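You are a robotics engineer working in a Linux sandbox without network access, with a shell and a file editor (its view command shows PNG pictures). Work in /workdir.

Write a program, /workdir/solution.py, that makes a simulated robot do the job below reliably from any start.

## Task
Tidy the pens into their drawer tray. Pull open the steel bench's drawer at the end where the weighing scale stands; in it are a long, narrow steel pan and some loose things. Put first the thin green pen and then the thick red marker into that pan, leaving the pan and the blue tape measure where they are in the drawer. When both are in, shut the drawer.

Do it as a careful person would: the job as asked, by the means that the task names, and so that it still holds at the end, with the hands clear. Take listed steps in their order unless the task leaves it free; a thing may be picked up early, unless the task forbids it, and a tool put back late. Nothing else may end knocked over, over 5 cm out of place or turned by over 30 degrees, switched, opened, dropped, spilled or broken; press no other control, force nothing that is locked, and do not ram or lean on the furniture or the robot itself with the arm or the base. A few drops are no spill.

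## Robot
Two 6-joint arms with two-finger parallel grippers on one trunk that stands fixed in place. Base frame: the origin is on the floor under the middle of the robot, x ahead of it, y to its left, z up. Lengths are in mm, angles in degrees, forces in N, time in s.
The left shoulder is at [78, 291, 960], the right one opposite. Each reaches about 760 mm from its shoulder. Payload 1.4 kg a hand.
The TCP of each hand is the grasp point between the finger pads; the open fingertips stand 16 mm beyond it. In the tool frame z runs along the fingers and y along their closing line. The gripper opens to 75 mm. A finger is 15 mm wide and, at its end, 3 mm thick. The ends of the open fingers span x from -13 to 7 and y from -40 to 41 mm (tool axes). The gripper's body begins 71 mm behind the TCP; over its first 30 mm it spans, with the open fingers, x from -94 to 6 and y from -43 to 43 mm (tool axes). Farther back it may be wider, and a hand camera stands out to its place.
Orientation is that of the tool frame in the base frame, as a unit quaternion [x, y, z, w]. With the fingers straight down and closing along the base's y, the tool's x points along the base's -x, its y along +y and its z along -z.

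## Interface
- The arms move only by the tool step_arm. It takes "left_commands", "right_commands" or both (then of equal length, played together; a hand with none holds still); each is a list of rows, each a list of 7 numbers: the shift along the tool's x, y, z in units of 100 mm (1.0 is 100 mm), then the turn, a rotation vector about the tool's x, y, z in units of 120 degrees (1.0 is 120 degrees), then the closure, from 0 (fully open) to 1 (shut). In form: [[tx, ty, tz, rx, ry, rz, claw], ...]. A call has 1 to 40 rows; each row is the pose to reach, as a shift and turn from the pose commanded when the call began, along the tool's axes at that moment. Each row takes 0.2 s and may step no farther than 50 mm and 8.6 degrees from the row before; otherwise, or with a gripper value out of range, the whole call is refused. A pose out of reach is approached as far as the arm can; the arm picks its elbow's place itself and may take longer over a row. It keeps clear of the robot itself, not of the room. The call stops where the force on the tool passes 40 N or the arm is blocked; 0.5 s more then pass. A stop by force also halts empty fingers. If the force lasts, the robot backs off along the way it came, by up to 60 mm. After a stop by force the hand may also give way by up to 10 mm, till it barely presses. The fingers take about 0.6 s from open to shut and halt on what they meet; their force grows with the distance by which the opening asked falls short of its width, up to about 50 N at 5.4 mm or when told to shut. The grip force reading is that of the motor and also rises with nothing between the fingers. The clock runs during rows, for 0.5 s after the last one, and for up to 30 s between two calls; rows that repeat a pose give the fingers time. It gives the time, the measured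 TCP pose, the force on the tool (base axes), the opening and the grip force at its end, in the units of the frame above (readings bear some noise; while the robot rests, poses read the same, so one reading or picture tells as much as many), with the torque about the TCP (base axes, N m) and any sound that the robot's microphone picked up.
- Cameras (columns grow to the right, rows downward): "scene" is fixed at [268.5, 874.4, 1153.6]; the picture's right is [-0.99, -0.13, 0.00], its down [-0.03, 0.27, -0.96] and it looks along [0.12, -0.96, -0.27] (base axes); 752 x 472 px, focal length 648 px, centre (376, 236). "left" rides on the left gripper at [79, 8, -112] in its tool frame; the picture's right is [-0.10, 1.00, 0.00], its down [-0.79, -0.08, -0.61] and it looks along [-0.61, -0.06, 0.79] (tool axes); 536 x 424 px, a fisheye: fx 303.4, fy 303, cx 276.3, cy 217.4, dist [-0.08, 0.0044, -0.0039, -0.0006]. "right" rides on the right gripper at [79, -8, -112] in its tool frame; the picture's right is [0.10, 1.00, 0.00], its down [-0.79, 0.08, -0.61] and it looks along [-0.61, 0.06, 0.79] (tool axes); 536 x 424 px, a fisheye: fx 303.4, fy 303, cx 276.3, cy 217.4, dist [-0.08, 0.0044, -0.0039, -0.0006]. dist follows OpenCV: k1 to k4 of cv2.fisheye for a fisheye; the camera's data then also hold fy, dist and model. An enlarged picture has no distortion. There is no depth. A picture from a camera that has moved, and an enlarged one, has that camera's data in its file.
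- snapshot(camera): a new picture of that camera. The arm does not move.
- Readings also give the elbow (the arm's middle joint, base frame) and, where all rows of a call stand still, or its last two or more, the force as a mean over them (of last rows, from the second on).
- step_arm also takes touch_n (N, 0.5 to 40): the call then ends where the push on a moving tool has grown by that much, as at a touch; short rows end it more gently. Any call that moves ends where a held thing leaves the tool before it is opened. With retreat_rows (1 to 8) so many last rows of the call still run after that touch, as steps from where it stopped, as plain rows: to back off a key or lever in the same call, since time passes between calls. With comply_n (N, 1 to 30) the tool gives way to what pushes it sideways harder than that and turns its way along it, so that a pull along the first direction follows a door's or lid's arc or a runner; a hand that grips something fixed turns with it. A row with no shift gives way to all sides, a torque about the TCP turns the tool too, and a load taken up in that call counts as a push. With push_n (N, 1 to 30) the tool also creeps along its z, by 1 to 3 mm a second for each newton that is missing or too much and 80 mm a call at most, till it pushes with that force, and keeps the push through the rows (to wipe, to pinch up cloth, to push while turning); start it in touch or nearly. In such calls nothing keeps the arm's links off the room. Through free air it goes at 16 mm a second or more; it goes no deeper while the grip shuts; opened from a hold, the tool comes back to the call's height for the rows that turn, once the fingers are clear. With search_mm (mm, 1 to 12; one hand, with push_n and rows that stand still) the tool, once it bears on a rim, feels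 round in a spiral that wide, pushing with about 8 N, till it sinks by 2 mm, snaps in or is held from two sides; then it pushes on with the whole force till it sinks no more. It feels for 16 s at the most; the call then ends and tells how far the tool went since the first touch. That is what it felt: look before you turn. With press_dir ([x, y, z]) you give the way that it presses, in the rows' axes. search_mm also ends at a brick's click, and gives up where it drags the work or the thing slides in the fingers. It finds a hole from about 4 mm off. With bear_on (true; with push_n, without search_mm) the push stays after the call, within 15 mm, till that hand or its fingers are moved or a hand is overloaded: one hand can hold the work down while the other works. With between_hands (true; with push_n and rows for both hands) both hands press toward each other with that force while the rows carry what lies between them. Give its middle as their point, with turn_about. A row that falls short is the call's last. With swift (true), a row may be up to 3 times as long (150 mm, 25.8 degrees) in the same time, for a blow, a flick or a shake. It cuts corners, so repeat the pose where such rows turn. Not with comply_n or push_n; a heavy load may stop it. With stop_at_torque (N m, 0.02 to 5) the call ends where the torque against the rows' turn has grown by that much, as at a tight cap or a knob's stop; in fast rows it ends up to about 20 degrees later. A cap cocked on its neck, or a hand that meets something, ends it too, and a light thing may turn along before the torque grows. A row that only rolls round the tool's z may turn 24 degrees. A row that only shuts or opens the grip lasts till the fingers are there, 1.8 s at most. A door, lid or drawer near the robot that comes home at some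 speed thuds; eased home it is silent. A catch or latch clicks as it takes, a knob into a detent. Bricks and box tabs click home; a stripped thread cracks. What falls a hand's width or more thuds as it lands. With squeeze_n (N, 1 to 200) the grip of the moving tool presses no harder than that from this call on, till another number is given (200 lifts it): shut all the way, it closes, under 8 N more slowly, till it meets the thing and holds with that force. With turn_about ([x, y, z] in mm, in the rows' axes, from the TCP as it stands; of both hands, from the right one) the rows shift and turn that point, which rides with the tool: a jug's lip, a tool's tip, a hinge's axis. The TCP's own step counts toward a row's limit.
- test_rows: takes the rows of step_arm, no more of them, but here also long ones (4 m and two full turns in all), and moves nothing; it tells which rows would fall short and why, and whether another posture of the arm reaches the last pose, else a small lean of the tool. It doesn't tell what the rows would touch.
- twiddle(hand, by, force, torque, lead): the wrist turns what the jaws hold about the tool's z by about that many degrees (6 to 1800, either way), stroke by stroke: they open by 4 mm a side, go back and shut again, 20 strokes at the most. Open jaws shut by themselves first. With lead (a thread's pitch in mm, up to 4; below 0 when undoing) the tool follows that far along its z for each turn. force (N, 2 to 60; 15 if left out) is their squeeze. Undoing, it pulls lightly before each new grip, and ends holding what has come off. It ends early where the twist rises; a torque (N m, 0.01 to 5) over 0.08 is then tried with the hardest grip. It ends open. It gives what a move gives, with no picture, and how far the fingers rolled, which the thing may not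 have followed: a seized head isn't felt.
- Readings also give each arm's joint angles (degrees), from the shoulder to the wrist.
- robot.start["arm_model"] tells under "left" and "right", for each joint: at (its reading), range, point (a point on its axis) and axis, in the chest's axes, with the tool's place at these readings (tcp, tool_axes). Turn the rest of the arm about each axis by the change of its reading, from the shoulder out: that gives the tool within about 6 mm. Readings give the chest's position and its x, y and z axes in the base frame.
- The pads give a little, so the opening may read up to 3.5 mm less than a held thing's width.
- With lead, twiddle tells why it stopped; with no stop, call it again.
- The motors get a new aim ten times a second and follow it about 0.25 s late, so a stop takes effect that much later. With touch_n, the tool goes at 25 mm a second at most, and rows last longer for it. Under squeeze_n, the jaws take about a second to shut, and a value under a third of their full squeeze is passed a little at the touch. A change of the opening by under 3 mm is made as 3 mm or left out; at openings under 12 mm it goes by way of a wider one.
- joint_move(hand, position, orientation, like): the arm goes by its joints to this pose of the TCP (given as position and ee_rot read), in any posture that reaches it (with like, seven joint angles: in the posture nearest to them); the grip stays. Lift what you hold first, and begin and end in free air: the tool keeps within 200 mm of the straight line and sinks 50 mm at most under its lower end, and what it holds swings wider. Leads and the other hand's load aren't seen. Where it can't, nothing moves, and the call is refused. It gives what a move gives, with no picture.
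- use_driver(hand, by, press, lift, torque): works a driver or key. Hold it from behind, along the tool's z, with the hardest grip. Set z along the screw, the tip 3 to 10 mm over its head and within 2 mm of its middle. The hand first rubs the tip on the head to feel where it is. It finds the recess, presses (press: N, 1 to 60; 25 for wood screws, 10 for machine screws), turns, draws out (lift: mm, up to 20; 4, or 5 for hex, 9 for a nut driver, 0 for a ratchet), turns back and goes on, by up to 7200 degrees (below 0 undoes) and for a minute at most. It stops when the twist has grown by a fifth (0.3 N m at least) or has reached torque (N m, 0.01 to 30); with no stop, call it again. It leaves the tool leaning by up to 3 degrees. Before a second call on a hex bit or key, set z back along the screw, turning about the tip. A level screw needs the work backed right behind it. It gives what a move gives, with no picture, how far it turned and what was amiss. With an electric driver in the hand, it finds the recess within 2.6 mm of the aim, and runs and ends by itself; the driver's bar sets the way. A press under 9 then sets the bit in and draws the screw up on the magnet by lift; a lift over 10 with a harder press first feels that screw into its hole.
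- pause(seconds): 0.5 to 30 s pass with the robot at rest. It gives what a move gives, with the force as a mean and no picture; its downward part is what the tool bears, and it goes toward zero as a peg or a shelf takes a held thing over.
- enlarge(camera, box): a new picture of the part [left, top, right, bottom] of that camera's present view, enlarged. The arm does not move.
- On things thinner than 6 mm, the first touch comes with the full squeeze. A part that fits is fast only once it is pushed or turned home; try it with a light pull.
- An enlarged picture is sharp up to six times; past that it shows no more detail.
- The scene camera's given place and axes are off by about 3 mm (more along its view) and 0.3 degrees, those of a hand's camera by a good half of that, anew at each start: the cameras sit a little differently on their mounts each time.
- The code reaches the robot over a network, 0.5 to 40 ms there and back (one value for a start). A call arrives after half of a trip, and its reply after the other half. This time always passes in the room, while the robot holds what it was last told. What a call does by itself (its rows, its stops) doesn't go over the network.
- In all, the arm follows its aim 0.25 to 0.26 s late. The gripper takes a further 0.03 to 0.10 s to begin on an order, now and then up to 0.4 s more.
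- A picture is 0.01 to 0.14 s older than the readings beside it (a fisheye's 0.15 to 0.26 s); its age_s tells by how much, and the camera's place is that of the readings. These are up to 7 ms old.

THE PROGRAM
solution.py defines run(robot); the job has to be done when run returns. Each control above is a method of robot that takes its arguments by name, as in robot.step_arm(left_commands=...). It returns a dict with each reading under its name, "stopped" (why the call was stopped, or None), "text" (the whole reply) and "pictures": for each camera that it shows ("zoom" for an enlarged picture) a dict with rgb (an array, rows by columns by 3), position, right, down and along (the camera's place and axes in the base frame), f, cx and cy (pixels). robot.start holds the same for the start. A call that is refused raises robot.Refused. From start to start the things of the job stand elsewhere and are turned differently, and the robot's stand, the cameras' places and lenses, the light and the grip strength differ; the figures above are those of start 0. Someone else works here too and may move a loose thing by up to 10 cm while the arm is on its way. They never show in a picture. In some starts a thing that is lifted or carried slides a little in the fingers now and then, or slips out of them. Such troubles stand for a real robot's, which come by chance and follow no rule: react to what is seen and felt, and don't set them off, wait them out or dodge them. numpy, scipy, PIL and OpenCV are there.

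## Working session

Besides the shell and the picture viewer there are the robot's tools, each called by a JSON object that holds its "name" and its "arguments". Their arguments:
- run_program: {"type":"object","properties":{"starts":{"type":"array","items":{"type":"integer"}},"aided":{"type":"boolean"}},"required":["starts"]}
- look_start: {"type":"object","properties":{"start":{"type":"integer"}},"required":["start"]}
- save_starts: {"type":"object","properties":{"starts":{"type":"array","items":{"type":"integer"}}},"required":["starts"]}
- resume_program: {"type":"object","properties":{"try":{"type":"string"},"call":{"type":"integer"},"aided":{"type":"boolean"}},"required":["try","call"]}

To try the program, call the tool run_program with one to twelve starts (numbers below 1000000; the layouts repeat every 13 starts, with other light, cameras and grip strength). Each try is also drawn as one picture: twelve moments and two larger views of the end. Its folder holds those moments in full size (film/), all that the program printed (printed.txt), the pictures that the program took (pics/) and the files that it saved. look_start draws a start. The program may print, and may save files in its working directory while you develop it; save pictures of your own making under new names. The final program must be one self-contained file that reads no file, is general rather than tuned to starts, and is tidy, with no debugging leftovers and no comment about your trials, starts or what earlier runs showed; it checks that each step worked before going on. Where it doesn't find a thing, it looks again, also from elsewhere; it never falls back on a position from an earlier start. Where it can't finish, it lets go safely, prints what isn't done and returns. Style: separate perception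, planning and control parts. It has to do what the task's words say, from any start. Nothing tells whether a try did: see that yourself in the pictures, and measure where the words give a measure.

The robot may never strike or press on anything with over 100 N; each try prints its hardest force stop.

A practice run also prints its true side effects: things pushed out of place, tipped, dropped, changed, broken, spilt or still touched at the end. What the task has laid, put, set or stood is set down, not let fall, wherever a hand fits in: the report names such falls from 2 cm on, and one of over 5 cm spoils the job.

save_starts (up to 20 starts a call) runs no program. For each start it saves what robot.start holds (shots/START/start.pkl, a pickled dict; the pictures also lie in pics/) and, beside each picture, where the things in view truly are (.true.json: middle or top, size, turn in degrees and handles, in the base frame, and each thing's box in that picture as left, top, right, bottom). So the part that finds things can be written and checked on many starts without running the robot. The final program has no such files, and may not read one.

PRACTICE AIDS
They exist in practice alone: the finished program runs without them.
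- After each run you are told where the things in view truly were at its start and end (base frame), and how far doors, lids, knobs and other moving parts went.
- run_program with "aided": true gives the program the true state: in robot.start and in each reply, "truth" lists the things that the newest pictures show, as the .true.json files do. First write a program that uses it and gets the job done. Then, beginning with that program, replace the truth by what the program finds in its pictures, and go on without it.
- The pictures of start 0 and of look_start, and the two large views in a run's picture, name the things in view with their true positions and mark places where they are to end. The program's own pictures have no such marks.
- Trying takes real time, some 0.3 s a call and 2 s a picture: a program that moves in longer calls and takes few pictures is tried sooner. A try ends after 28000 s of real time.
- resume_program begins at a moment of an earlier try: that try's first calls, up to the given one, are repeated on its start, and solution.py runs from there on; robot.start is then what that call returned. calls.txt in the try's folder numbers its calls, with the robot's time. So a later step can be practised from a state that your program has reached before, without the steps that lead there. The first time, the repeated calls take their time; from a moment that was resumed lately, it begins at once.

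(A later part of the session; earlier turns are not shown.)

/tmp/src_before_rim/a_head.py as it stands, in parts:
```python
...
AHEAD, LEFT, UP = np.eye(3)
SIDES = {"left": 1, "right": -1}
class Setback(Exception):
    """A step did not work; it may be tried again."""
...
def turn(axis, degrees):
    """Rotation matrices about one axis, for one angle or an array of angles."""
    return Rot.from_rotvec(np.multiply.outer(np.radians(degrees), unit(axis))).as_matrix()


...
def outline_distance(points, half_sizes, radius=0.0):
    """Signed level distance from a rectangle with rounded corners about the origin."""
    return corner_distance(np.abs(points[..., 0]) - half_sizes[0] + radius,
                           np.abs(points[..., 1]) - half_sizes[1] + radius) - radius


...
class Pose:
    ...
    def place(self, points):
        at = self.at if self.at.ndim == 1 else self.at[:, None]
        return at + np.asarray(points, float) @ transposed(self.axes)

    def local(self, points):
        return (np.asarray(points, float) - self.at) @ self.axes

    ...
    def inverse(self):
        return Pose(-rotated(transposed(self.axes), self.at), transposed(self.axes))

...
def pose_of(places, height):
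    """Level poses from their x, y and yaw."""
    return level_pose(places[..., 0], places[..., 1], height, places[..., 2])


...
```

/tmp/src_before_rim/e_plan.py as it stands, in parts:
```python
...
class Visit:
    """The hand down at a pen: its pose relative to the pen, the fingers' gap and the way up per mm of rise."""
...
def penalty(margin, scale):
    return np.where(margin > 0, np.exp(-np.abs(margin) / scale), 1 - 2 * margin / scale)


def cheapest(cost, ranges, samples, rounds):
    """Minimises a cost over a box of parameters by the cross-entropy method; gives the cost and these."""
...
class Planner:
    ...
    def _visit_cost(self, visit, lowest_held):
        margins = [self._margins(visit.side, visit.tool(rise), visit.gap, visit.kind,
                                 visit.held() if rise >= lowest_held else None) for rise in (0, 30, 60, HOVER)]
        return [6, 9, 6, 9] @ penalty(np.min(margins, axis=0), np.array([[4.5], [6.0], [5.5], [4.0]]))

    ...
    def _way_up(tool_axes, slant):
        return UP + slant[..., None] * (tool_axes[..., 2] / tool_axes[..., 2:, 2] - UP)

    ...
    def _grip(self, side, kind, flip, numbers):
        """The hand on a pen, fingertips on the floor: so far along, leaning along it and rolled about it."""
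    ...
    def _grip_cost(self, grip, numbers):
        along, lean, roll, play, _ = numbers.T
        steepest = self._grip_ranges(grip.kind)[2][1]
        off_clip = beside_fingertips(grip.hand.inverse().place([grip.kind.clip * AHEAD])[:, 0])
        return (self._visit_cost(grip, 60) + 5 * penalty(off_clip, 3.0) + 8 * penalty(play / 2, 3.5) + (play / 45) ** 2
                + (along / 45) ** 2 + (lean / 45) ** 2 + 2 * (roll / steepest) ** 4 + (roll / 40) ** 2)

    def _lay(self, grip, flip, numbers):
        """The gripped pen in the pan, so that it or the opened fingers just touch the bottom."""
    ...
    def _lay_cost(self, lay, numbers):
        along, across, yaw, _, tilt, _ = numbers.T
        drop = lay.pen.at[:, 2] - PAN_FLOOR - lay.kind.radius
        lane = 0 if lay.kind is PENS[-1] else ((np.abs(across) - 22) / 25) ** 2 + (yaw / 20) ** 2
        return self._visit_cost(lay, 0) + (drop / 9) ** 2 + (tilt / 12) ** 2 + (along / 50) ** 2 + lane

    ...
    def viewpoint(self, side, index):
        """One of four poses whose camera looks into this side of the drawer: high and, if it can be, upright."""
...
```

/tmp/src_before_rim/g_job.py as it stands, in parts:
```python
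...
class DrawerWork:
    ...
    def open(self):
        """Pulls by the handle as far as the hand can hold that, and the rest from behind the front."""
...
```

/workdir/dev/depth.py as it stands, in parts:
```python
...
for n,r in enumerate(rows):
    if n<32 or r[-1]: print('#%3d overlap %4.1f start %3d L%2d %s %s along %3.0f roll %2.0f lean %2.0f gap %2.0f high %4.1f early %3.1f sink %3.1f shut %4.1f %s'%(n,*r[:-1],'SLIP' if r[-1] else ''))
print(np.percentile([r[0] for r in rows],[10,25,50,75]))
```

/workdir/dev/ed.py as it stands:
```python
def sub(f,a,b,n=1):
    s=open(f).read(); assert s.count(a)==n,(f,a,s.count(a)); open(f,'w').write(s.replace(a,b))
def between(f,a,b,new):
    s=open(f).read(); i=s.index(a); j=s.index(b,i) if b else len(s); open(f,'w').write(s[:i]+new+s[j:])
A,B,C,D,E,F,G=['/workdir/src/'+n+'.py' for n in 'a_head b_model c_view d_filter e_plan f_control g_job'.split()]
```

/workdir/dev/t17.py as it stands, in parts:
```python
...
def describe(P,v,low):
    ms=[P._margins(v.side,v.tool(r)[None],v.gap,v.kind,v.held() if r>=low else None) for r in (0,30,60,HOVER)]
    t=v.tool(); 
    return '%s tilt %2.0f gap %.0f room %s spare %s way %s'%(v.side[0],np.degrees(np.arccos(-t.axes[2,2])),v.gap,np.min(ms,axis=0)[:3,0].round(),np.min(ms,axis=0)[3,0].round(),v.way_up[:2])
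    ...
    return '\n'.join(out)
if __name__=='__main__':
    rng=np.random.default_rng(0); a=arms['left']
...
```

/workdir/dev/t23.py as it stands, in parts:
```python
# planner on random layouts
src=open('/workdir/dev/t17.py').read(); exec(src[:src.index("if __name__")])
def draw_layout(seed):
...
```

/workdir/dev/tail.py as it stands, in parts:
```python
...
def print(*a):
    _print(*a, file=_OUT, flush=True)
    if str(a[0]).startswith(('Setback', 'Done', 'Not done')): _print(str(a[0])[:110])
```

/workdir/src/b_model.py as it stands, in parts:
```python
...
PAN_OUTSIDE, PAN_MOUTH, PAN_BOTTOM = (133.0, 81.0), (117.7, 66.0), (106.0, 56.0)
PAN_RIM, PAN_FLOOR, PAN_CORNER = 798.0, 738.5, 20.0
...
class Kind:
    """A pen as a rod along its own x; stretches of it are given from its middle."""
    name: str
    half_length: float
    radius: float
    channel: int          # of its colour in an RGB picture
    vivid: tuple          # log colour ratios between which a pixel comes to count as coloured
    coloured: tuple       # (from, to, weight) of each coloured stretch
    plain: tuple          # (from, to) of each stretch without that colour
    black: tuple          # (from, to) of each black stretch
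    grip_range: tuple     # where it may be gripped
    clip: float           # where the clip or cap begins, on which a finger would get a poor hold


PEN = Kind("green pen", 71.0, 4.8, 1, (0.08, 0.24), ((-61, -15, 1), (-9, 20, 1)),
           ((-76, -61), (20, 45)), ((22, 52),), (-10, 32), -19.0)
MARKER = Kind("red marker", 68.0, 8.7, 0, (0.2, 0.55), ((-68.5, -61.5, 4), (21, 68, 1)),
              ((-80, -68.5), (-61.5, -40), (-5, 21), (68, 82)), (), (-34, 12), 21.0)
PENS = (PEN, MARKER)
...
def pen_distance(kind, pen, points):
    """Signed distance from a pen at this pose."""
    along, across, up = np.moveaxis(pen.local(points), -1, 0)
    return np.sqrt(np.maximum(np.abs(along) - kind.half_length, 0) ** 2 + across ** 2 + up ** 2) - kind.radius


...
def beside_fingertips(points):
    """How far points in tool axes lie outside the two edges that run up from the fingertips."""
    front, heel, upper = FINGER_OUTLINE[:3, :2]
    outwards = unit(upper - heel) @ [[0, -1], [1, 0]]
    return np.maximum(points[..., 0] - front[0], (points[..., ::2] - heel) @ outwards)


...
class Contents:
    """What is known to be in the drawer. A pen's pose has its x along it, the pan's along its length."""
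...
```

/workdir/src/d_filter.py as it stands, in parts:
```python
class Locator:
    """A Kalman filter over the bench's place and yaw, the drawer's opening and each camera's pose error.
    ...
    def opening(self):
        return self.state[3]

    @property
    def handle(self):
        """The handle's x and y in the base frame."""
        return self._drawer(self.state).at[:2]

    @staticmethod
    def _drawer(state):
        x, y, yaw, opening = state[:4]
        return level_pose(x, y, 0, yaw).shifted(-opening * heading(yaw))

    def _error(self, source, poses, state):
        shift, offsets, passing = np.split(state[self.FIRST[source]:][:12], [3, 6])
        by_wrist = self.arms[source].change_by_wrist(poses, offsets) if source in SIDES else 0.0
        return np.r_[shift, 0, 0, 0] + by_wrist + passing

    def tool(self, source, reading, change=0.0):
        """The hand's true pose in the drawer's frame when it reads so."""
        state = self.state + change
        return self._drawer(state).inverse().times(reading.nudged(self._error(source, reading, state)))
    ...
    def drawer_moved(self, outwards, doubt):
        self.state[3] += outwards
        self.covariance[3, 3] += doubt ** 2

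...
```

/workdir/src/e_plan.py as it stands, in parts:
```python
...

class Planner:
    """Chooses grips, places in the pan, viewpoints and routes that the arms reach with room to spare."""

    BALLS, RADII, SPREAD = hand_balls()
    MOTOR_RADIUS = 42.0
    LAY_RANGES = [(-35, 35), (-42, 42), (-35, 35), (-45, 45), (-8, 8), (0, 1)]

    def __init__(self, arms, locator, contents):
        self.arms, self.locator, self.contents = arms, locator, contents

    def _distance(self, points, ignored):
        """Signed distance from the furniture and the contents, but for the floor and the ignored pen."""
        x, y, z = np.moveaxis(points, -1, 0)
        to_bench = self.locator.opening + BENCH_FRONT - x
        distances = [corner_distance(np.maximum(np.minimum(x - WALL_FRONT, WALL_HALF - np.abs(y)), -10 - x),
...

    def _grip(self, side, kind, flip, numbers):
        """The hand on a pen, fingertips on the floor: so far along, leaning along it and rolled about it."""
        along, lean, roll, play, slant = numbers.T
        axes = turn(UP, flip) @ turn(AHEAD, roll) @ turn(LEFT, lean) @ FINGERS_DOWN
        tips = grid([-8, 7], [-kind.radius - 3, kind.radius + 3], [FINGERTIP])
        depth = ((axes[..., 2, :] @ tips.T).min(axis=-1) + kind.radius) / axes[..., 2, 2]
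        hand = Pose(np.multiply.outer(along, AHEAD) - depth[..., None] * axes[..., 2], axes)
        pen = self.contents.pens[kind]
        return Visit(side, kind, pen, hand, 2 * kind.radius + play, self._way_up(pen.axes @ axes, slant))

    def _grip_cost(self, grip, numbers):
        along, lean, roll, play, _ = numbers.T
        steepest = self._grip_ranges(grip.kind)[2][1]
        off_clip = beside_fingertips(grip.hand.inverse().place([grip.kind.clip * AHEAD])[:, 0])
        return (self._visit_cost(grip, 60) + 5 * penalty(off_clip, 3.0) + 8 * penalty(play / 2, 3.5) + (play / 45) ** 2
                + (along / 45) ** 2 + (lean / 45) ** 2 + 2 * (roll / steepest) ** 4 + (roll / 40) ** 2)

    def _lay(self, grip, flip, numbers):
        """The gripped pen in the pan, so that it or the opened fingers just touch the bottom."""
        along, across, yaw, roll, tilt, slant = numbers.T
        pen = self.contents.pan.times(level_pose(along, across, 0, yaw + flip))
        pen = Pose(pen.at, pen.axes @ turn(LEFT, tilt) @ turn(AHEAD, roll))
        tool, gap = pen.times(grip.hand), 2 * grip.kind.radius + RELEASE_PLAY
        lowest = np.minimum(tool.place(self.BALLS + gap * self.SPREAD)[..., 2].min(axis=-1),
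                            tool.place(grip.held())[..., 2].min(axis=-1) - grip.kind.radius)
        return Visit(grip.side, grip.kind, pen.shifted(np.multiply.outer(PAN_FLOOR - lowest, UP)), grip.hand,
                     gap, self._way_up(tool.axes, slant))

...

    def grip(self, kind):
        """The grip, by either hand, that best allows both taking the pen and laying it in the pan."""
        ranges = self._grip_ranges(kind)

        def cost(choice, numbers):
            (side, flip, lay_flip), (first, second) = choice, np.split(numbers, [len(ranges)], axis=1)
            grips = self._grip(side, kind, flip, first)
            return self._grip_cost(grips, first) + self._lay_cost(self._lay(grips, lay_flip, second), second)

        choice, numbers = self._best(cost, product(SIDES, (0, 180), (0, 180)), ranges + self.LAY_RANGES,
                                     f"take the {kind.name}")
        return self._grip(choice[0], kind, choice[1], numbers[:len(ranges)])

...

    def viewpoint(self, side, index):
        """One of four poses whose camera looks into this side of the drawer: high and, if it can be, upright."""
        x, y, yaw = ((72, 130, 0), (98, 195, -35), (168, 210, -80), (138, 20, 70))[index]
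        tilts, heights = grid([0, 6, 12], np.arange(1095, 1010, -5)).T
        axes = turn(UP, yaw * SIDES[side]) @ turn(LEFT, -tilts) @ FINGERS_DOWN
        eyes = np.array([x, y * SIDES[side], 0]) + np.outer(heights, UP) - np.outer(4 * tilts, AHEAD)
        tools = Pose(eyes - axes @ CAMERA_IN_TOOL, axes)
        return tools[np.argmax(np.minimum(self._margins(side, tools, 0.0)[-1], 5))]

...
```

```bash
cd /workdir && sed -e "s/if n<32 or r\[-1\]/if r[2] in (3,4) or r[-1]/" dev/depth.py > /tmp/d2.py && python /tmp/d2.py 00 01 02; grep -l "held thing" runs/*/detail.txt runs/*/printed.txt 2>/dev/null; grep -h "held thing" runs/*/detail.txt | grep '!' | cut -c1-80
```

```text
145 grips 6 slips
#  0 overlap -0.1 start  28 L 2 pen r along -16 roll 14 lean 11 gap 36 high -1.2 early 3.2 sink 0.2 shut 11.1 SLIP
#  7 overlap  1.8 start 120 L 3 mar r along -18 roll 31 lean 19 gap 42 high  5.5 early 6.4 sink 5.3 shut 15.8 
#  8 overlap  1.9 start 134 L 4 pen l along  32 roll 11 lean 25 gap 32 high -1.8 early 2.1 sink 0.6 shut  8.3 SLIP
# 15 overlap  2.2 start 134 L 4 pen r along  -1 roll 18 lean  9 gap 36 high  4.7 early 4.1 sink 3.9 shut  8.6 
# 25 overlap  2.5 start 147 L 4 pen l along  28 roll 13 lean 25 gap 32 high -0.8 early 2.6 sink 2.0 shut  9.0 
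# 27 overlap  2.5 start 133 L 3 pen r along  10 roll  7 lean  8 gap 36 high -2.0 early 1.6 sink 0.2 shut  8.6 
# 31 overlap  2.6 start 107 L 3 mar r along -15 roll 31 lean 19 gap 45 high  8.0 early 7.1 sink 6.7 shut 15.8 
# 35 overlap  2.7 start 121 L 4 pen l along  31 roll 11 lean 25 gap 33 high -0.1 early 2.3 sink 1.7 shut  8.8 
# 39 overlap  2.8 start  29 L 3 mar r along -14 roll 29 lean 17 gap 43 high  2.1 early 6.1 sink 5.5 shut 16.0 
# 45 overlap  3.2 start 147 L 4 pen l along  33 roll 11 lean 25 gap 32 high -1.7 early 2.1 sink 1.9 shut  9.0 SLIP
# 46 overlap  3.2 start  30 L 4 pen l along  29 roll 12 lean 22 gap 26 high  0.4 early 1.8 sink 2.7 shut  8.9 
# 49 overlap  3.2 start 146 L 3 mar r along -18 roll 30 lean 19 gap 42 high  1.2 early 6.2 sink 6.6 shut 16.0 
# 50 overlap  3.2 start 147 L 4 pen r along   4 roll  7 lean 15 gap 34 high -2.6 early 1.4 sink 0.7 shut  9.0 
# 52 overlap  3.3 start 146 L 3 pen r along  10 roll  7 lean  9 gap 36 high -1.6 early 1.6 sink 1.0 shut  8.7 
# 53 overlap  3.3 start 159 L 3 mar r along -17 roll 30 lean 19 gap 42 high  4.0 early 6.1 sink 6.2 shut 16.1 SLIP
# 56 overlap  3.4 start 108 L 4 pen l along  39 roll 11 lean 25 gap 32 high -1.2 early 2.1 sink 2.1 shut  8.4 
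# 58 overlap  3.5 start 159 L 3 pen r along  10 roll  7 lean  9 gap 36 high  1.6 early 1.6 sink 1.2 shut  8.8 
# 61 overlap  3.5 start  29 L 3 pen r along   3 roll  6 lean 10 gap 33 high -0.6 early 1.2 sink 0.7 shut  8.6 
# 62 overlap  3.5 start 146 L 3 pen r along  12 roll  9 lean  5 gap 30 high -1.7 early 1.6 sink 1.6 shut  8.7 
# 63 overlap  3.6 start  30 L 4 pen l along  32 roll  8 lean 24 gap 29 high -2.4 early 1.4 sink 1.2 shut  8.9 SLIP
# 67 overlap  3.7 start 107 L 3 pen r along  10 roll  7 lean  8 gap 36 high  3.5 early 1.6 sink 1.4 shut  8.6 
# 69 overlap  3.7 start 133 L 3 mar r along -16 roll 27 lean 17 gap 42 high  1.8 early 5.7 sink 5.9 shut 15.9 
# 71 overlap  3.8 start 120 L 3 pen r along  10 roll  7 lean  9 gap 36 high  2.4 early 1.6 sink 1.5 shut  8.6 
# 74 overlap  4.2 start  38 L12 pen l along -19 roll  3 lean 21 gap 29 high -3.2 early 0.5 sink 0.3 shut 10.9 SLIP
#111 overlap  5.9 start 147 L 4 mar r along -17 roll 11 lean 14 gap 34 high -0.6 early 1.5 sink 0.8 shut 15.8 
#114 overlap  5.9 start 146 L 3 mar r along -29 roll 15 lean 25 gap 30 high -1.6 early 1.6 sink 1.6 shut 16.0 
#119 overlap  6.2 start 134 L 4 mar r along -20 roll 13 lean 25 gap 34 high  0.6 early 1.8 sink 1.7 shut 15.9 
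#133 overlap  7.0 start 121 L 4 mar r along -36 roll  9 lean 25 gap 37 high  2.0 early 1.5 sink 1.7 shut 15.8 
#134 overlap  7.0 start 108 L 4 mar r along -13 roll  9 lean 22 gap 33 high -0.7 early 1.2 sink 1.3 shut 16.0 
#136 overlap  7.2 start  30 L 4 mar r along -22 roll  7 lean 22 gap 32 high  0.3 early 0.9 sink 0.9 shut 15.9 
#137 overlap  7.3 start 147 L 4 mar r along -12 roll  7 lean 25 gap 36 high -1.6 early 1.1 sink 3.4 shut 16.1 
[2.21701802 2.69064105 3.99579991 5.65869011]
runs/011_start28/detail.txt
runs/011_start30/detail.txt
runs/011_start38/detail.txt
runs/014_start134/detail.txt
runs/015_start147/detail.txt
runs/021_start159/detail.txt
runs/009_start3/printed.txt
runs/010_start8/printed.txt
runs/011_start28/printed.txt
runs/011_start30/printed.txt
runs/011_start38/printed.txt
runs/014_start134/printed.txt
runs/015_start147/printed.txt
runs/016_start147/printed.txt
runs/021_start159/printed.txt
   ! 49 stopped in row 8 (right hand): the held thing left the tool; the command
   ! 50 stopped in row 6 (left hand): the held thing left the tool; the commande
   ! 51 stopped in row 10 (left hand): the held thing left the tool; the command
   ! 56 stopped in row 4 (left hand): the held thing left the tool; the commande
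   ! 52 stopped in row 6 (left hand): the held thing left the tool; the commande
   ! 92 stopped in row 12 (right hand): the held thing left the tool; the comman
```

```bash
cd /workdir && for r in 011_start30 014_start134 015_start147; do echo == $r; grep -B9 -A1 "! .*held thing" runs/$r/detail.txt | cut -c1-190; done; cat dev/slip.py
```

```text
== 011_start30
 43   move left t 93 to [205.5 164.2 848.9] miss [ 0.2 -0.1  5.6 -0.3 -0.2 -0.3] F [-1.  -0.2  1.2] gap 28.5
 44 look left sc 26 0.91 0.00 op 380.7 (true 380.0) yaw -0.3 err [-0.8 -0.7 -0.8 -2.1  1.3 -0.2 -0.1 -0.1 -0.1  0.1 -0.2  0. ] at [214.  162.  854.9]
      green pen 0.98 seen 1.00 [ 258.8  195.  -160.4] true [ 250.  194. -160.]
 45   move left t 96 to [224.8 178.6 781.9] miss [ 1.7  0.1  3.4  0.4 -1.1  0.5] F [-0.9  0.   1.1] gap 28.5
 46 look left sc 16 0.85 0.00 op 380.5 (true 380.0) yaw -0.2 err [-0.1 -1.7 -1.1 -1.7  1.4 -0.3 -0.1 -0.6 -0.7  0.2  0.1  0. ] at [226.1 177.3 784.4]
      green pen 0.98 seen 1.00 [ 258.1  195.5 -159.9] true [ 250.  194. -160.]
 47   move left t 98 to [225.5 180.  773.9] miss [ 0.3  0.7  0.6 -0.   0.3 -0. ] F [-1.2  0.2  0.4] gap 28.5
 48   move left t 100 to [228.8 182.6 749.9] miss [-0.1 -1.5  1.6 -0.1  0.1  0.1] F [-2.7  0.2  3.2] gap 28.1
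 49   gap left 0 -> 8.9 force 33
   ! 50 stopped in row 6 (left hand): the held thing left the tool; the commanded pose is now the measured one []
 51   gap left 29 -> 28.9 force 0
== 014_start134
 49   move left t 107 to [219.3 179.6 782.1] miss [ 4.2 -2.1 10.  -0.7 -1.3  0.3] F [-1.2  0.2  1.9] gap 31.7
 50 look left sc 17 0.82 0.00 op 380.6 (true 380.0) yaw -0.2 err [-5.4 -0.9 -1.5 -1.6  1.1 -0.5 -0.1 -1.1 -0.7  0.  -0.1 -0. ] at [223.7 176.1 793.5]
      green pen 0.98 seen 1.00 [ 253.8  195.7 -160.8] true [ 250.  194. -160.]
 51   move left t 109 to [222.  180.5 774.1] miss [-0.2  1.  -1.4  0.1 -0.1  0.2] F [-0.8 -0.3  1.6] gap 31.7
 52   move left t 110 to [222.  180.5 774.1] miss [-0.4  0.8 -1.4  0.1 -0.1  0.2] F [-1.  -0.1  0.6] gap 31.7
 53   move left t 112 to [224.6 182.7 750.1] miss [-1.1 -0.6  2.2  0.3 -0.  -0.2] F [-3.   1.   1.7] gap 31.7
 54   gap left 0 -> 8.3 force 36
 55   move left t 117 to [212.2 172.  849.1] miss [ -2.6   5.1 -16.9   0.8   1.9  -0.3] F [ 0.3 -0.6 -2.6] gap 8.3
    plan left green pen pen [183.7 -95.7  88.5] along 32 z [-42. -17. -89.] gap 21 margins [22.  23.  25.4 19. ]
   ! 56 stopped in row 4 (left hand): the held thing left the tool; the commanded pose is now the measured one []
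 57   gap left 32 -> 32.0 force 0
== 015_start147
 45   move left t 102 to [207.1 167.2 849.1] miss [-0.4 -3.2  2.1 -0.1  0.1 -0.6] F [ 1.2 -1.3  2.3] gap 32.5
 46 look left sc 24 0.89 0.00 op 380.8 (true 380.0) yaw -0.0 err [-4.8 -1.5 -0.5 -1.6  1.4 -0.7  0.5 -1.  -0.1 -0.1 -0.3 -0. ] at [208.8 162.3 851. ]
      green pen 0.98 seen 1.00 [ 256.4  195.  -160.6] true [ 250.  194. -160.]
 47   move left t 104 to [222.  177.7 782.1] miss [ 2.  -1.6  3.1 -0.4 -0.5  0.4] F [-0.4  0.   2.3] gap 32.5
 48 look left sc 16 0.87 0.00 op 381.2 (true 380.0) yaw -0.1 err [-4.8 -1.9 -1.  -1.5  1.6 -0.6  0.4 -0.8 -1.1  0.2 -0.1 -0. ] at [224.1 176.1 783.8]
      green pen 0.98 seen 1.00 [ 256.6  195.6 -160.9] true [ 250.  194. -160.]
 49   move left t 106 to [223.3 179.5 774.1] miss [-0.1  0.9  0.3  0.5  0.1  0.2] F [-0.5 -0.1  1.4] gap 32.5
 50   move left t 108 to [226.3 182.2 750.1] miss [ 0.9  1.1  2.3  0.1 -0.1 -0.2] F [ 2.7 -2.8  3.3] gap 32.2
 51   gap left 0 -> 9.0 force 34
   ! 52 stopped in row 6 (left hand): the held thing left the tool; the commanded pose is now the measured one []
 53   gap left 32 -> 31.9 force 0
VARIANT = '@V@'
def run(robot):
    b = Body(robot); s = 'left'; b.closure[s] = 1 - 32 / 75
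    def shift(d, pace=10):
        p = b.reading(s); b.follow(s, straight(p, p.shifted(np.array(d, float))), pace)
        print('  at', b.reading(s).at, b.force(s), b.gap(s), b.reply['left_grasp_force'])
    def pen(): print('  pen', [(t['centre'], t['yaw']) for t in b.reply.get('truth') or [] if t['name'] == 'pen'])
    sq = 25.0
    if VARIANT == 'centre':
        shift([0, 0, 15]); shift(-30 * heading(-160.0)); shift([0, 0, -16], 5)
    if VARIANT == 'deeper': shift([0, 0, -4], 4)
    if VARIANT == 'hard': sq = 200
    if VARIANT == 'soft': sq = 12
    b.set_gap(s, 0.0, squeeze_n=sq); print('gap', b.gap(s), b.reply['left_grasp_force']); pen()
    try:
        shift([-14, -13, 99], 12); pen()
        shift([0, -100, 20], 20); pen()
        shift([0, 100, -20], 20); pen()
        shift([14, 13, -90], 12)
    except Setback as e: print(e, b.reading(s).at); pen()
```

```bash
cd /workdir && cp -r src /tmp/src_before_fix && python - <<'EOF'
exec(open('dev/ed.py').read())
between(E,'''    @staticmethod
    def _grip_ranges(kind):''','''    def _grip(self''','''    @staticmethod
    def _steepest_roll(kind):
        """Beyond this roll about a pen, the upper fingertip would hardly reach past its middle."""
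        return np.degrees(np.arcsin((kind.radius - 2.3) / (kind.radius + 3)))

''')
between(E,'''    def _grip_cost(self''','''    def _lay(self''','''    def _grip_cost(self, grip, numbers):
        along, lean, roll, play, _ = numbers.T
        off_clip = beside_fingertips(grip.hand.inverse().place([grip.kind.clip * AHEAD])[:, 0])
        hold = (5 * np.minimum(penalty(off_clip, 3.0), 1.5) + (along / 32) ** 2 + (lean / 40) ** 2
                + 2 * (roll / self._steepest_roll(grip.kind)) ** 4 + (roll / 35) ** 2)
        return self._visit_cost(grip, 60) + hold + 8 * penalty(play / 2, 3.5) + (play / 45) ** 2

''')
between(E,'''    def grip(self, kind):''','''    def viewpoint(''','''    def _best_grip(self, kind, stretch):
        roll = self._steepest_roll(kind)
        ranges = [stretch, (-25, 36), (-roll, roll), (6, 30), (0, 1)]

        def cost(choice, numbers):
            (side, flip, lay_flip), (first, second) = choice, np.split(numbers, [len(ranges)], axis=1)
            grips = self._grip(side, kind, flip, first)
            return self._grip_cost(grips, first) + self._lay_cost(self._lay(grips, lay_flip, second), second)

        value, choice, numbers = best_choice(cost, product(SIDES, (0, 180), (0, 180)), ranges + self.LAY_RANGES)
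        return value, self._grip(choice[0], kind, choice[1], numbers[:len(ranges)])

    def grip(self, kind):
        """The grip, by either hand, that best allows both taking the pen and laying it in the pan."""
        (low, high), end = kind.grip_range, kind.half_length - 14
        plans = [self._best_grip(kind, (low, high))]
        if plans[0][0] > self.CRAMPED:
            plans += [self._best_grip(kind, stretch) for stretch in ((-end, low), (high, end))]
        value, grip = min(plans, key=lambda plan: plan[0])
        if value > self.HOPELESS:
            raise Setback(f"there is no room to take the {kind.name}")
        print('   COST', [round(p[0], 1) for p in plans])
        return grip

    def lay(self, grip):
        """The best way to lay the gripped pen in the pan."""
        def cost(flip, numbers):
            return self._lay_cost(self._lay(grip, flip, numbers), numbers)

        value, flip, numbers = best_choice(cost, (0, 180), self.LAY_RANGES)
        if value > self.HOPELESS:
            raise Setback(f"there is no room to lay the {grip.kind.name} in the pan")
        return self._lay(grip, flip, numbers)

''')
sub(E,'''class Planner:
''','''def best_choice(cost, choices, ranges):
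    """The least cost, its choice and its parameters: all choices are weighed roughly, the best one thoroughly."""
    choice = min(choices, key=lambda choice: cheapest(partial(cost, choice), ranges, 400, 7)[0])
    value, numbers = cheapest(partial(cost, choice), ranges, 700, 14)
    return value, choice, numbers


class Planner:
''')
sub(E,'''    MOTOR_RADIUS = 42.0
''','''    MOTOR_RADIUS = 42.0
    CRAMPED, HOPELESS = 13.0, 40.0      # costs of a plan
''')
sub(B,'''    grip_range: tuple     # where it may be gripped''','''    grip_range: tuple     # where it is best gripped''')
EOF
cat > /tmp/t159.py <<'EOF'
src=open('/workdir/dev/t17.py').read(); exec(src[:src.index("if __name__")])
LAY={159:((626,-50),(237,-117,-29),(241,-102,152),(154,11,167))}
H,pan,pen,mk=LAY[159]; loc=Locator(arms,H); loc.drawer_moved(380,0)
C=Contents(pose_of(np.array(pan,float),0),np.array([400,-95,770.]),{PEN:pose_of(np.array(pen,float),744),MARKER:pose_of(np.array(mk,float),744.2)})
P=Planner(arms,loc,C); g=P.grip(MARKER); l=P.lay(g); print(g.hand.at,describe(P,g,60),describe(P,l,0))
print(outline_distance(C.pan.local(C.pens[MARKER].place(np.outer(np.linspace(-68,68,9),AHEAD))),PAN_OUTSIDE,PAN_CORNER))
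EOF
python /tmp/t159.py; python dev/t17.py 380 | tail -n +6
```

```text
   COST [np.float64(25.3), np.float64(28.4), np.float64(30.1)]
[-27.1  -1.3   9.6] r tilt 11 gap 47 room [-1.  1. -1.] spare 19.0 way [-0.1  0.2] r tilt 15 gap 28 room [16. 21. 25.] spare 19.0 way [0. 0.]
[ 9.5  4.8  0.1 -3.7  4.2 18.5 34.3 50.7 67. ]
rest (array([[-33.7,   0.5, 101.9,  77.7,  90. ,  -3.7]]), array([10.3]))
[(array([[ 35.7,  20.2, 101.1,  24.5, 112.1,  28.9]]), array([63.5])), (array([[ 18.5,   6.8, 131.8,  -7. , 104.1,  12.2]]), array([43.2])), (array([[ 47.7,  35.9,  83.4,  26.9, 121.6,  37.9]]), array([46.1]))] [array([452.5, -70. , 915. ]), array([ 456.6, -200. ,  888.5]), array([455.1,  40. , 896.7])] 82
 0 pen clip 13 s  -1 l tilt 14 gap 35 room [65. 26. 29.] spare 25.0 way [0. 0.] | l tilt 19 gap 21 room [24. 29. 32.] spare 21.0 way [-0.1  0.2] at [-2. 18. -0.] drop 3 | route room 32 spare 21 top 853 turn 156 t6.3
 0 ker clip 11 s  -8 l tilt 14 gap 45 room [29. 13. 24.] spare 29.0 way [0.1 0.2] | l tilt 10 gap 28 room [15. 16. 21.] spare 14.0 way [-0.   0.2] at [-15. -16.  -3.] drop 5 | route room 35 spare 14 top 857 turn 31 t5.4
 1 pen clip 41 s  27 l tilt 23 gap 29 room [12.  9. 17.] spare 20.0 way [-0.3 -0.3] | l tilt 29 gap 21 room [24. 20. 18.] spare 13.0 way [-0.2  0.1] at [-17.  24.  -8.] drop 5 | route room 27 spare 16 top 859 turn 66 t6.3
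 1 ker clip 7 s  10 r tilt 25 gap 37 room [16.  9. 25.] spare 18.0 way [ 0.2 -0.4] | r tilt 22 gap 28 room [17. 20. 26.] spare 21.0 way [0. 0.] at [ -6. -15.  -7.] drop 2 | route room 36 spare 18 top 873 turn 9 t5.5
 2 pen clip 12 s  -4 r tilt 24 gap 32 room [53. 18. 48.] spare 11.0 way [ 0.  -0.3] | r tilt 22 gap 21 room [22. 26. 30.] spare 22.0 way [-0.1 -0.2] at [  -4.   20. -180.] drop 1 | route room 33 spare 13 top 854 turn 43 t5.4
 2 ker clip 17 s  53 r tilt 29 gap 24 room [ 2.  7. 15.] spare 9.0 way [ 0.2 -0.2] | r tilt 15 gap 28 room [21. 17. 26.] spare 21.0 way [-0.1 -0.2] at [-11. -15.   5.] drop 8 | route room 24 spare 9 top 870 turn 33 t13.9
 3 pen clip 13 s   9 r tilt 11 gap 36 room [49. 30. 67.] spare 20.0 way [-0.2 -0. ] | r tilt 14 gap 21 room [25. 30. 34.] spare 46.0 way [-0.2 -0.1] at [   0.   17. -180.] drop 1 | route room 34 spare 20 top 853 turn 7 t5.6
 3 ker clip 26 s -17 r tilt 32 gap 46 room [35. 12. 13.] spare 9.0 way [ 0.2 -0.6] | r tilt 14 gap 28 room [13. 17. 17.] spare 16.0 way [ 0. -0.] at [ -19.   -8. -177.] drop 7 | route room 21 spare 10 top 865 turn 25 t5.6
 4 pen clip 34 s  30 l tilt 27 gap 31 room [38. 18. 33.] spare 25.0 way [-0.2 -0.2] | l tilt 30 gap 21 room [23. 23. 23.] spare 20.0 way [-0.1  0.1] at [-11.  19. 179.] drop 2 | route room 39 spare 17 top 872 turn 112 t5.6
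 4 ker clip 19 s -14 r tilt 22 gap 34 room [29. 12. 20.] spare 12.0 way [ 0.1 -0.3] | r tilt 20 gap 28 room [17. 18. 19.] spare 13.0 way [0. 0.] at [ 11. -16.   7.] drop 2 | route room 24 spare 6 top 872 turn 180 t5.7
 5 pen clip 14 s  -1 r tilt 21 gap 37 room [56. 36. 77.] spare 15.0 way [-0.4 -0.1] | r tilt 19 gap 21 room [24. 25. 33.] spare 33.0 way [0. 0.] at [  -1.  -18. -180.] drop 2 | route room 42 spare 22 top 871 turn 110 t5.4
 5 ker clip 20 s -15 r tilt 23 gap 37 room [34. 15. 24.] spare 15.0 way [ 0.1 -0.1] | r tilt 21 gap 28 room [18. 24. 23.] spare 50.0 way [-0. -0.] at [-13.  21. 176.] drop 2 | route room 27 spare 15 top 855 turn 31 t5.4
 6 pen clip 15 s   2 r tilt 15 gap 36 room [95. 40. 58.] spare 12.0 way [-0.3 -0.1] | r tilt 13 gap 21 room [24. 29. 31.] spare 36.0 way [-0.1 -0.2] at [-3. 19. -1.] drop 1 | route room 34 spare 17 top 852 turn 53 t5.6
 6 ker clip 8 s  10 r tilt 30 gap 30 room [16.  9. 15.] spare 9.0 way [ 0.2 -0.1] | r tilt 22 gap 28 room [19. 20. 20.] spare 51.0 way [-0.1  0. ] at [ 17. -21. 173.] drop 4 | route room 22 spare 9 top 875 turn 115 t5.5
 7 pen clip 15 s  -1 r tilt 30 gap 36 room [62. 38. 70.] spare 10.0 way [-0.2 -0.1] | r tilt 25 gap 21 room [24. 18. 17.] spare 51.0 way [-0.1 -0.1] at [ -18.  -20. -170.] drop 5 | route room 33 spare 11 top 857 turn 20 t5.4
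 7 ker clip 7 s  -6 r tilt 15 gap 35 room [19. 15. 22.] spare 6.0 way [ 0.1 -0. ] | r tilt 12 gap 28 room [15. 22. 20.] spare 13.0 way [0. 0.] at [  15.   20. -173.] drop 4 | route room 25 spare 6 top 857 turn 81 t5.5
 8 pen clip 7 s  -9 l tilt 21 gap 30 room [61. 11. 27.] spare 15.0 way [-0.1 -0.2] | l tilt 25 gap 21 room [24. 20. 30.] spare 19.0 way [-0.1  0.2] at [-5. 18. -1.] drop 4 | route room 29 spare 12 top 855 turn 162 t5.6
 8 ker clip 21 s -17 r tilt 21 gap 36 room [33. 14. 29.] spare 13.0 way [ 0.2 -0.3] | r tilt 22 gap 28 room [18. 20. 19.] spare 13.0 way [0. 0.] at [ 16. -18.   8.] drop 2 | route room 21 spare 11 top 872 turn 178 t6.0
 9 pen clip 9 s  -8 r tilt 28 gap 36 room [69. 22. 43.] spare 12.0 way [-0.3 -0.4] | r tilt 22 gap 21 room [25. 20. 32.] spare 54.0 way [-0. -0.] at [ -0.  18. 180.] drop 4 | route room 34 spare 28 top 857 turn 71 t5.6
 9 ker clip 34 s -22 r tilt 14 gap 38 room [21. 17. 20.] spare 6.0 way [ 0.2 -0. ] | r tilt  9 gap 28 room [19. 23. 17.] spare 15.0 way [ 0. -0.] at [ 20. -22.  -8.] drop 6 | route room 29 spare 7 top 861 turn 77 t5.6
10 pen clip 21 s  16 r tilt 23 gap 35 room [47. 29. 66.] spare 14.0 way [-0.4 -0.1] | r tilt 19 gap 21 room [27. 23. 27.] spare 17.0 way [-0.  0.] at [   6.   17. -174.] drop 3 | route room 47 spare 17 top 872 turn 68 t6.0
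10 ker clip 21 s  -4 r tilt 32 gap 47 room [36. 11. 33.] spare 15.0 way [ 0.1 -0.6] | r tilt 22 gap 28 room [15. 19. 24.] spare 18.0 way [0. 0.] at [  11.  -16. -174.] drop 2 | route room 23 spare 16 top 874 turn 145 t5.9
11 pen clip 40 s  37 l tilt 25 gap 33 room [37. 21. 36.] spare 21.0 way [-0.3 -0.3] | l tilt 35 gap 21 room [18. 22. 23.] spare 14.0 way [-0.1  0.1] at [-12.  21. 174.] drop 6 | route room 34 spare 10 top 855 turn 122 t5.7
11 ker clip 22 s -18 r tilt 22 gap 44 room [46. 24. 36.] spare 20.0 way [-0.3 -0.3] | r tilt 16 gap 28 room [15. 18. 24.] spare 16.0 way [0. 0.] at [ -4. -14.  -6.] drop 1 | route room 31 spare 16 top 855 turn 157 t5.7
12 pen clip 7 s  -9 l tilt 22 gap 30 room [61. 13. 38.] spare 18.0 way [-0.1 -0.2] | l tilt 29 gap 21 room [23. 18. 18.] spare 15.0 way [-0.2  0.1] at [ 18. -18. 171.] drop 4 | route room 35 spare 13 top 855 turn 127 t6.1
12 ker clip 14 s  -9 r tilt 18 gap 43 room [48. 25. 47.] spare 19.0 way [ 0.1 -0.3] | r tilt 16 gap 28 room [17. 22. 23.] spare 19.0 way [0. 0.] at [  7.  19. 175.] drop 0 | route room 36 spare 18 top 871 turn 136 t6.0
   COST [np.float64(8.4)]
   COST [np.float64(4.8)]
   COST [np.float64(1.0)]
   COST [np.float64(7.7)]
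   COST [np.float64(2.9)]
   COST [np.float64(5.1)]
   COST [np.float64(2.1)]
   COST [np.float64(7.1)]
   COST [np.float64(3.9)]
   COST [np.float64(4.2)]
   COST [np.float64(2.2)]
   COST [np.float64(4.5)]
   COST [np.float64(4.1)]
   COST [np.float64(1.7)]
```

```bash
cd /workdir && cat > dev/t31.py <<'EOF'
# planner on random places where a dropped pen may come to rest
src=open('/workdir/dev/t17.py').read(); exec(src[:src.index("if __name__")])
def case(seed):
    rng=np.random.default_rng(seed); k=seed%13; H,pan,pen,mk=LAY[k]; kind=PENS[(seed//13)%2]
    loc=Locator(arms,H); loc.drawer_moved(380,0); Pn=pose_of(np.array(pan,float),0)
    others={MARKER:pose_of(np.array(mk,float),744.2)} if kind is PEN else {PEN:pose_of(np.array(pan,float),743.5)}
    src_=np.array(pen if kind is PEN else mk,float)
    while True:
        f=rng.uniform(0,0.6); p=src_+np.r_[f*(np.array(pan[:2])-src_[:2])+rng.normal(size=2)*45,rng.normal()*45]
        q=pose_of(p,735+kind.radius).place(np.outer(np.linspace(-1,1,15),kind.half_length*AHEAD))
        if q[:,0].min()<62+kind.radius or q[:,1].max()>243-kind.radius or outline_distance(Pn.local(q),PAN_BOTTOM,15).min()<kind.radius+3: continue
        if kind is PEN and pen_distance(MARKER,others[MARKER],q).min()<kind.radius: continue
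        break
    P=Planner(arms,loc,Contents(Pn,np.array([400,-95,770.]),{**others,kind:pose_of(p,735.5+kind.radius)}))
    (lo,hi),end=kind.grip_range,kind.half_length-14
    r=[P._best_grip(kind,(lo,hi))]
    if r[0][0]>13: r+=[P._best_grip(kind,s) for s in ((-end,lo),(hi,end))]
    b=min(r,key=lambda x:x[0])
    return 'L%2d %s %s rim %.0f costs %s | %s'%(k,kind.name[-3:],p.round(),outline_distance(Pn.local(q),PAN_OUTSIDE,20).min(),[round(float(x[0]),1) for x in r],describe(P,b[1],60)),r[0][0]
if __name__=='__main__':
    with Pool(2) as p: R=p.map(case,range(156))
    for t,c in R:
        if c>13: print(t)
    print(len(R),np.percentile([c for _,c in R],[25,50,75,90]))
EOF
time python dev/t31.py
```

```text
L 1 ker [266.  76. -81.] rim 2 costs [17.2, 16.4, 32.6] | r tilt 25 gap 43 room [18. 17. -2.] spare 13.0 way [-0. -0.]
L 5 pen [216.  42. -64.] rim -7 costs [34.9, 13.1, 56.1] | l tilt 25 gap 26 room [15.  3.  6.] spare 21.0 way [0.1 0.5]
L11 pen [321.  75. -89.] rim 32 costs [13.0, 15.6, 18.3] | l tilt 30 gap 20 room [33.  4. 25.] spare 6.0 way [-0.2  0.3]
L 1 ker [108.  96. -79.] rim -19 costs [14.1, 15.4, 18.6] | r tilt 25 gap 36 room [18. 14. -2.] spare 15.0 way [ 0.3 -0.3]
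L11 ker [179.  66.  21.] rim 36 costs [13.3, 18.1, 9.2] | r tilt 24 gap 32 room [17.  6. 31.] spare 10.0 way [-0.2 -0. ]
L11 pen [ 355.    8. -137.] rim -2 costs [43.0, 93.0, 47.5] | r tilt 30 gap 23 room [ 5. -5. -1.] spare 4.0 way [-0.3 -0.1]
L 5 ker [ 77. 141.  86.] rim 22 costs [14.6, 20.6, 16.6] | r tilt 38 gap 24 room [ 2. 10. 10.] spare 15.0 way [ 0.1 -0.1]
L 1 pen [207.  84. -38.] rim -19 costs [21.3, 16.7, 20.8] | r tilt  6 gap 30 room [22. 11. -3.] spare 16.0 way [ 0.  -0.1]
L 2 pen [205.  30.  85.] rim -15 costs [14.3, 18.2, 11.6] | r tilt 25 gap 36 room [17. 16.  2.] spare 29.0 way [-0.4 -0.3]
L 3 pen [260.  -6. 180.] rim -8 costs [16.5, 17.5, 51.4] | r tilt 31 gap 20 room [14.  5. -0.] spare 15.0 way [-0.5  0.3]
L10 pen [225.  31. 184.] rim -5 costs [43.7, 17.9, 32.4] | r tilt 22 gap 35 room [19. 11. -3.] spare 11.0 way [-0.2 -0. ]
L12 pen [228.  96.  78.] rim -19 costs [15.4, 12.0, 14.4] | l tilt 23 gap 35 room [24.  8.  4.] spare 46.0 way [-0.2  0.4]
L 2 ker [160.  23. -58.] rim -2 costs [16.6, 16.8, 17.5] | r tilt  7 gap 34 room [18. 10. -2.] spare 14.0 way [0. 0.]
L 5 ker [200.  40. 152.] rim -17 costs [22.6, 28.3, 24.9] | l tilt 27 gap 47 room [ 5.  3. -2.] spare 35.0 way [-0.  0.]
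L12 ker [191.  39. 156.] rim -15 costs [18.8, 23.3, 17.6] | l tilt 34 gap 26 room [14.  3. 14.] spare 37.0 way [0.1 0.6]
L 3 pen [143.  -0. 237.] rim 6 costs [30.6, 6.1, 39.7] | r tilt 12 gap 33 room [17. 15. 14.] spare 31.0 way [-0.2  0. ]
L10 pen [235.  12. 171.] rim -18 costs [27.9, 17.8, 22.3] | r tilt 20 gap 32 room [22. 10. -3.] spare 11.0 way [-0.2 -0. ]
L 0 ker [146.  45. -23.] rim -14 costs [29.5, 33.1, 15.9] | l tilt 21 gap 47 room [2. 9. 1.] spare 51.0 way [-0.2  0.3]
L 1 ker [ 127.   47. -111.] rim -19 costs [26.6, 18.6, 23.3] | r tilt 10 gap 38 room [18. 12. -2.] spare 17.0 way [-0.2 -0. ]
L 7 ker [ 125.  -45. -128.] rim -17 costs [15.8, 16.1, 26.7] | r tilt  5 gap 40 room [29. 17. -2.] spare 20.0 way [ 0. -0.]
L11 ker [123.  18. 108.] rim -12 costs [22.7, 19.0, 18.4] | r tilt 26 gap 34 room [28. 10. -2.] spare 11.0 way [0. 0.]
L12 ker [155.  15.  33.] rim -10 costs [20.3, 24.8, 23.7] | l tilt 23 gap 47 room [ 2. 12. -2.] spare 11.0 way [0. 0.]
L 0 pen [255.  31.  71.] rim -14 costs [13.6, 24.1, 13.9] | l tilt 12 gap 37 room [21. 21. -3.] spare 19.0 way [0. 0.]
L 4 pen [ 198.   38. -180.] rim 12 costs [19.1, 18.5, 23.5] | l tilt 26 gap 16 room [10.  3. 26.] spare 13.0 way [-0.3  0.3]
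L 8 pen [236.   7.  88.] rim -12 costs [19.7, 17.8, 16.4] | r tilt 12 gap 36 room [16. 17. -3.] spare 18.0 way [-0.1 -0.1]
L11 pen [ 329.   53. -157.] rim -14 costs [20.7, 40.8, 26.1] | l tilt 29 gap 35 room [14.  6. -2.] spare 5.0 way [-0.2  0. ]
L 4 ker [162.  25. 191.] rim -12 costs [37.9, 36.4, 29.5] | r tilt 12 gap 45 room [ 4.  1. -2.] spare 8.0 way [0. 0.]
L 7 ker [144. 166.  -2.] rim 238 costs [21.3, 12.2, 8.8] | r tilt 28 gap 42 room [57. 15. 10.] spare 10.0 way [-0.  -0.2]
L11 ker [174.  74.  15.] rim 40 costs [15.9, 18.1, 9.4] | r tilt 21 gap 29 room [19.  7. 26.] spare 10.0 way [-0.2 -0.1]
156 [ 2.7  4.3  9.2 19. ]
real	9m19.299s
user	15m38.751s
sys	2m19.304s
```

```bash
cd /workdir && python - <<'EOF'
exec(open('dev/ed.py').read())
sub(E,'''        along, lean, roll, play, slant = numbers.T
        axes = turn(UP, flip)''','''        along, lean, roll, play, slant, drift = numbers.T
        axes = turn(UP, flip)''')
sub(E,'''        return Visit(side, kind, pen, hand, 2 * kind.radius + play, self._way_up(pen.axes @ axes, slant))
''','''        way_up = self._way_up(pen.axes @ axes, slant) + np.multiply.outer(drift, pen.axes[:, 0])
        return Visit(side, kind, pen, hand, 2 * kind.radius + play, way_up)
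''')
sub(E,'''        """The hand on a pen, fingertips on the floor: so far along, leaning along it and rolled about it."""
''','''        """The hand on a pen, fingertips on the floor: so far along, leaning along it and rolled about it.

        The way up may drift along the pen, to draw that out from under the pan's rim.
        """
''')
sub(E,'''        along, lean, roll, play, _ = numbers.T
''','''        along, lean, roll, play, _, drift = numbers.T
''')
sub(E,'''        return self._visit_cost(grip, 60) + hold + 8 * penalty(play / 2, 3.5) + (play / 45) ** 2
''','''        return self._visit_cost(grip, 60) + hold + 8 * penalty(play / 2, 3.5) + (play / 45) ** 2 + (drift / 0.35) ** 2
''')
sub(E,"(6, 30), (0, 1)]","(6, 30), (0, 1), (-0.7, 0.7)]")
s=open('dev/t31.py').read()
s=s.replace("    P=Planner(","    if outline_distance(Pn.local(q),PAN_OUTSIDE,20).min()>12: return '',0\n    P=Planner(")
open('dev/t31.py','w').write(s.replace("if c>13: print(t)","if c>9: print(t)"))
EOF
python /tmp/t159.py; time python dev/t31.py
```

```text
   COST [np.float64(25.1), np.float64(28.7), np.float64(30.2)]
[-27.2  -1.2   9.5] r tilt 11 gap 47 room [-1.  1. -1.] spare 14.0 way [0.1 0.1] r tilt 15 gap 28 room [16. 21. 25.] spare 20.0 way [0. 0.]
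[ 9.5  4.8  0.1 -3.7  4.2 18.5 34.3 50.7 67. ]
L 1 ker [266.  76. -81.] rim 2 costs [15.9, 14.7, 35.4] | r tilt 29 gap 45 room [23. 17. -0.] spare 10.0 way [-0.1  0.4]
L 4 ker [119.  66.  58.] rim -1 costs [13.3, 29.7, 7.8] | l tilt 21 gap 36 room [45. 12. 11.] spare 12.0 way [0.4 0.6]
L 5 pen [216.  42. -64.] rim -7 costs [35.0, 13.0, 56.5] | l tilt 26 gap 24 room [14.  3.  8.] spare 27.0 way [0.  0.6]
L 0 ker [150.  58.  21.] rim 6 costs [10.5] | l tilt 20 gap 28 room [ 6.  9. 17.] spare 34.0 way [0.1 0.4]
L 1 pen [255.  88. -22.] rim 8 costs [10.1] | l tilt 23 gap 21 room [14.  6. 22.] spare 11.0 way [-0.1  0.4]
L11 pen [ 355.    8. -137.] rim -2 costs [43.5, 93.1, 48.0] | r tilt 30 gap 23 room [ 5. -5. -1.] spare 3.0 way [-0.3 -0.1]
L 1 pen [207.  84. -38.] rim -19 costs [21.3, 16.8, 20.9] | r tilt  6 gap 32 room [22. 11. -3.] spare 14.0 way [ 0.  -0.1]
L 2 pen [205.  30.  85.] rim -15 costs [13.8, 18.3, 11.6] | r tilt 23 gap 35 room [14. 16.  2.] spare 26.0 way [-0.4 -0.3]
L 3 pen [260.  -6. 180.] rim -8 costs [14.5, 15.0, 45.4] | r tilt 28 gap 21 room [13.  6.  1.] spare 11.0 way [-0.6  0.3]
L10 pen [225.  31. 184.] rim -5 costs [43.7, 18.1, 29.7] | r tilt 21 gap 35 room [19. 11. -3.] spare 10.0 way [-0.2 -0.1]
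L 0 ker [224.  34. -72.] rim -14 costs [11.2] | l tilt 32 gap 39 room [11.  7.  4.] spare 10.0 way [0.2 0.6]
L 2 ker [160.  23. -58.] rim -2 costs [10.6] | r tilt 12 gap 33 room [20.  8.  4.] spare 12.0 way [-0.2  0.4]
L 5 ker [200.  40. 152.] rim -17 costs [22.4, 28.6, 25.0] | l tilt 28 gap 47 room [ 4.  4. -2.] spare 38.0 way [-0.  0.]
L12 ker [191.  39. 156.] rim -15 costs [18.8, 23.4, 17.6] | l tilt 34 gap 27 room [13.  2. 15.] spare 38.0 way [0.2 0.6]
L 3 pen [143.  -0. 237.] rim 6 costs [30.5, 6.1, 42.6] | r tilt 12 gap 34 room [18. 16. 14.] spare 27.0 way [-0.2  0. ]
L10 pen [235.  12. 171.] rim -18 costs [24.0, 15.0, 22.2] | r tilt 19 gap 33 room [23. 11. -1.] spare 10.0 way [-0.1 -0.2]
L 0 ker [146.  45. -23.] rim -14 costs [28.9, 33.2, 16.0] | l tilt 21 gap 47 room [2. 9. 1.] spare 50.0 way [-0.2  0.3]
L 1 ker [ 127.   47. -111.] rim -19 costs [26.8, 19.1, 23.5] | r tilt  9 gap 36 room [19. 14. -2.] spare 17.0 way [-0.2 -0. ]
L 2 ker [179.  23. -95.] rim 9 costs [9.3] | r tilt 27 gap 31 room [ 6.  9. 32.] spare 39.0 way [-0.5 -0.1]
L 7 ker [ 125.  -45. -128.] rim -17 costs [16.3, 16.4, 22.6] | r tilt  8 gap 43 room [31. 16. -2.] spare 20.0 way [ 0.1 -0. ]
L11 ker [123.  18. 108.] rim -12 costs [22.8, 19.0, 12.6] | l tilt 29 gap 40 room [20.  8. 11.] spare 36.0 way [-0.1  1.2]
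L12 ker [155.  15.  33.] rim -10 costs [20.3, 24.7, 22.4] | l tilt 23 gap 47 room [ 2. 12. -2.] spare 11.0 way [-0. -0.]
L 0 pen [255.  31.  71.] rim -14 costs [10.0] | l tilt 25 gap 38 room [18.  9.  8.] spare 11.0 way [0.3 1.1]
L 4 pen [ 198.   38. -180.] rim 12 costs [19.1, 18.6, 21.6] | l tilt 25 gap 16 room [10.  4. 26.] spare 13.0 way [-0.3  0.3]
L 8 pen [236.   7.  88.] rim -12 costs [29.2, 17.8, 16.5] | r tilt 12 gap 36 room [17. 16. -3.] spare 18.0 way [-0.2 -0.1]
L11 pen [ 329.   53. -157.] rim -14 costs [19.6, 40.3, 25.6] | l tilt 29 gap 35 room [14.  6. -1.] spare 5.0 way [-0.1 -0. ]
L 4 ker [162.  25. 191.] rim -12 costs [35.8, 36.6, 28.3] | r tilt 11 gap 46 room [ 4.  1. -2.] spare 11.0 way [-0.2 -0.1]
L10 ker [ 154.   48. -153.] rim -9 costs [12.7] | l tilt 33 gap 34 room [ 8. 20. 21.] spare 14.0 way [0.1 0.7]
156 [ 0.   0.   4.4 17.6]
real	4m29.180s
user	7m21.373s
sys	1m5.475s
```

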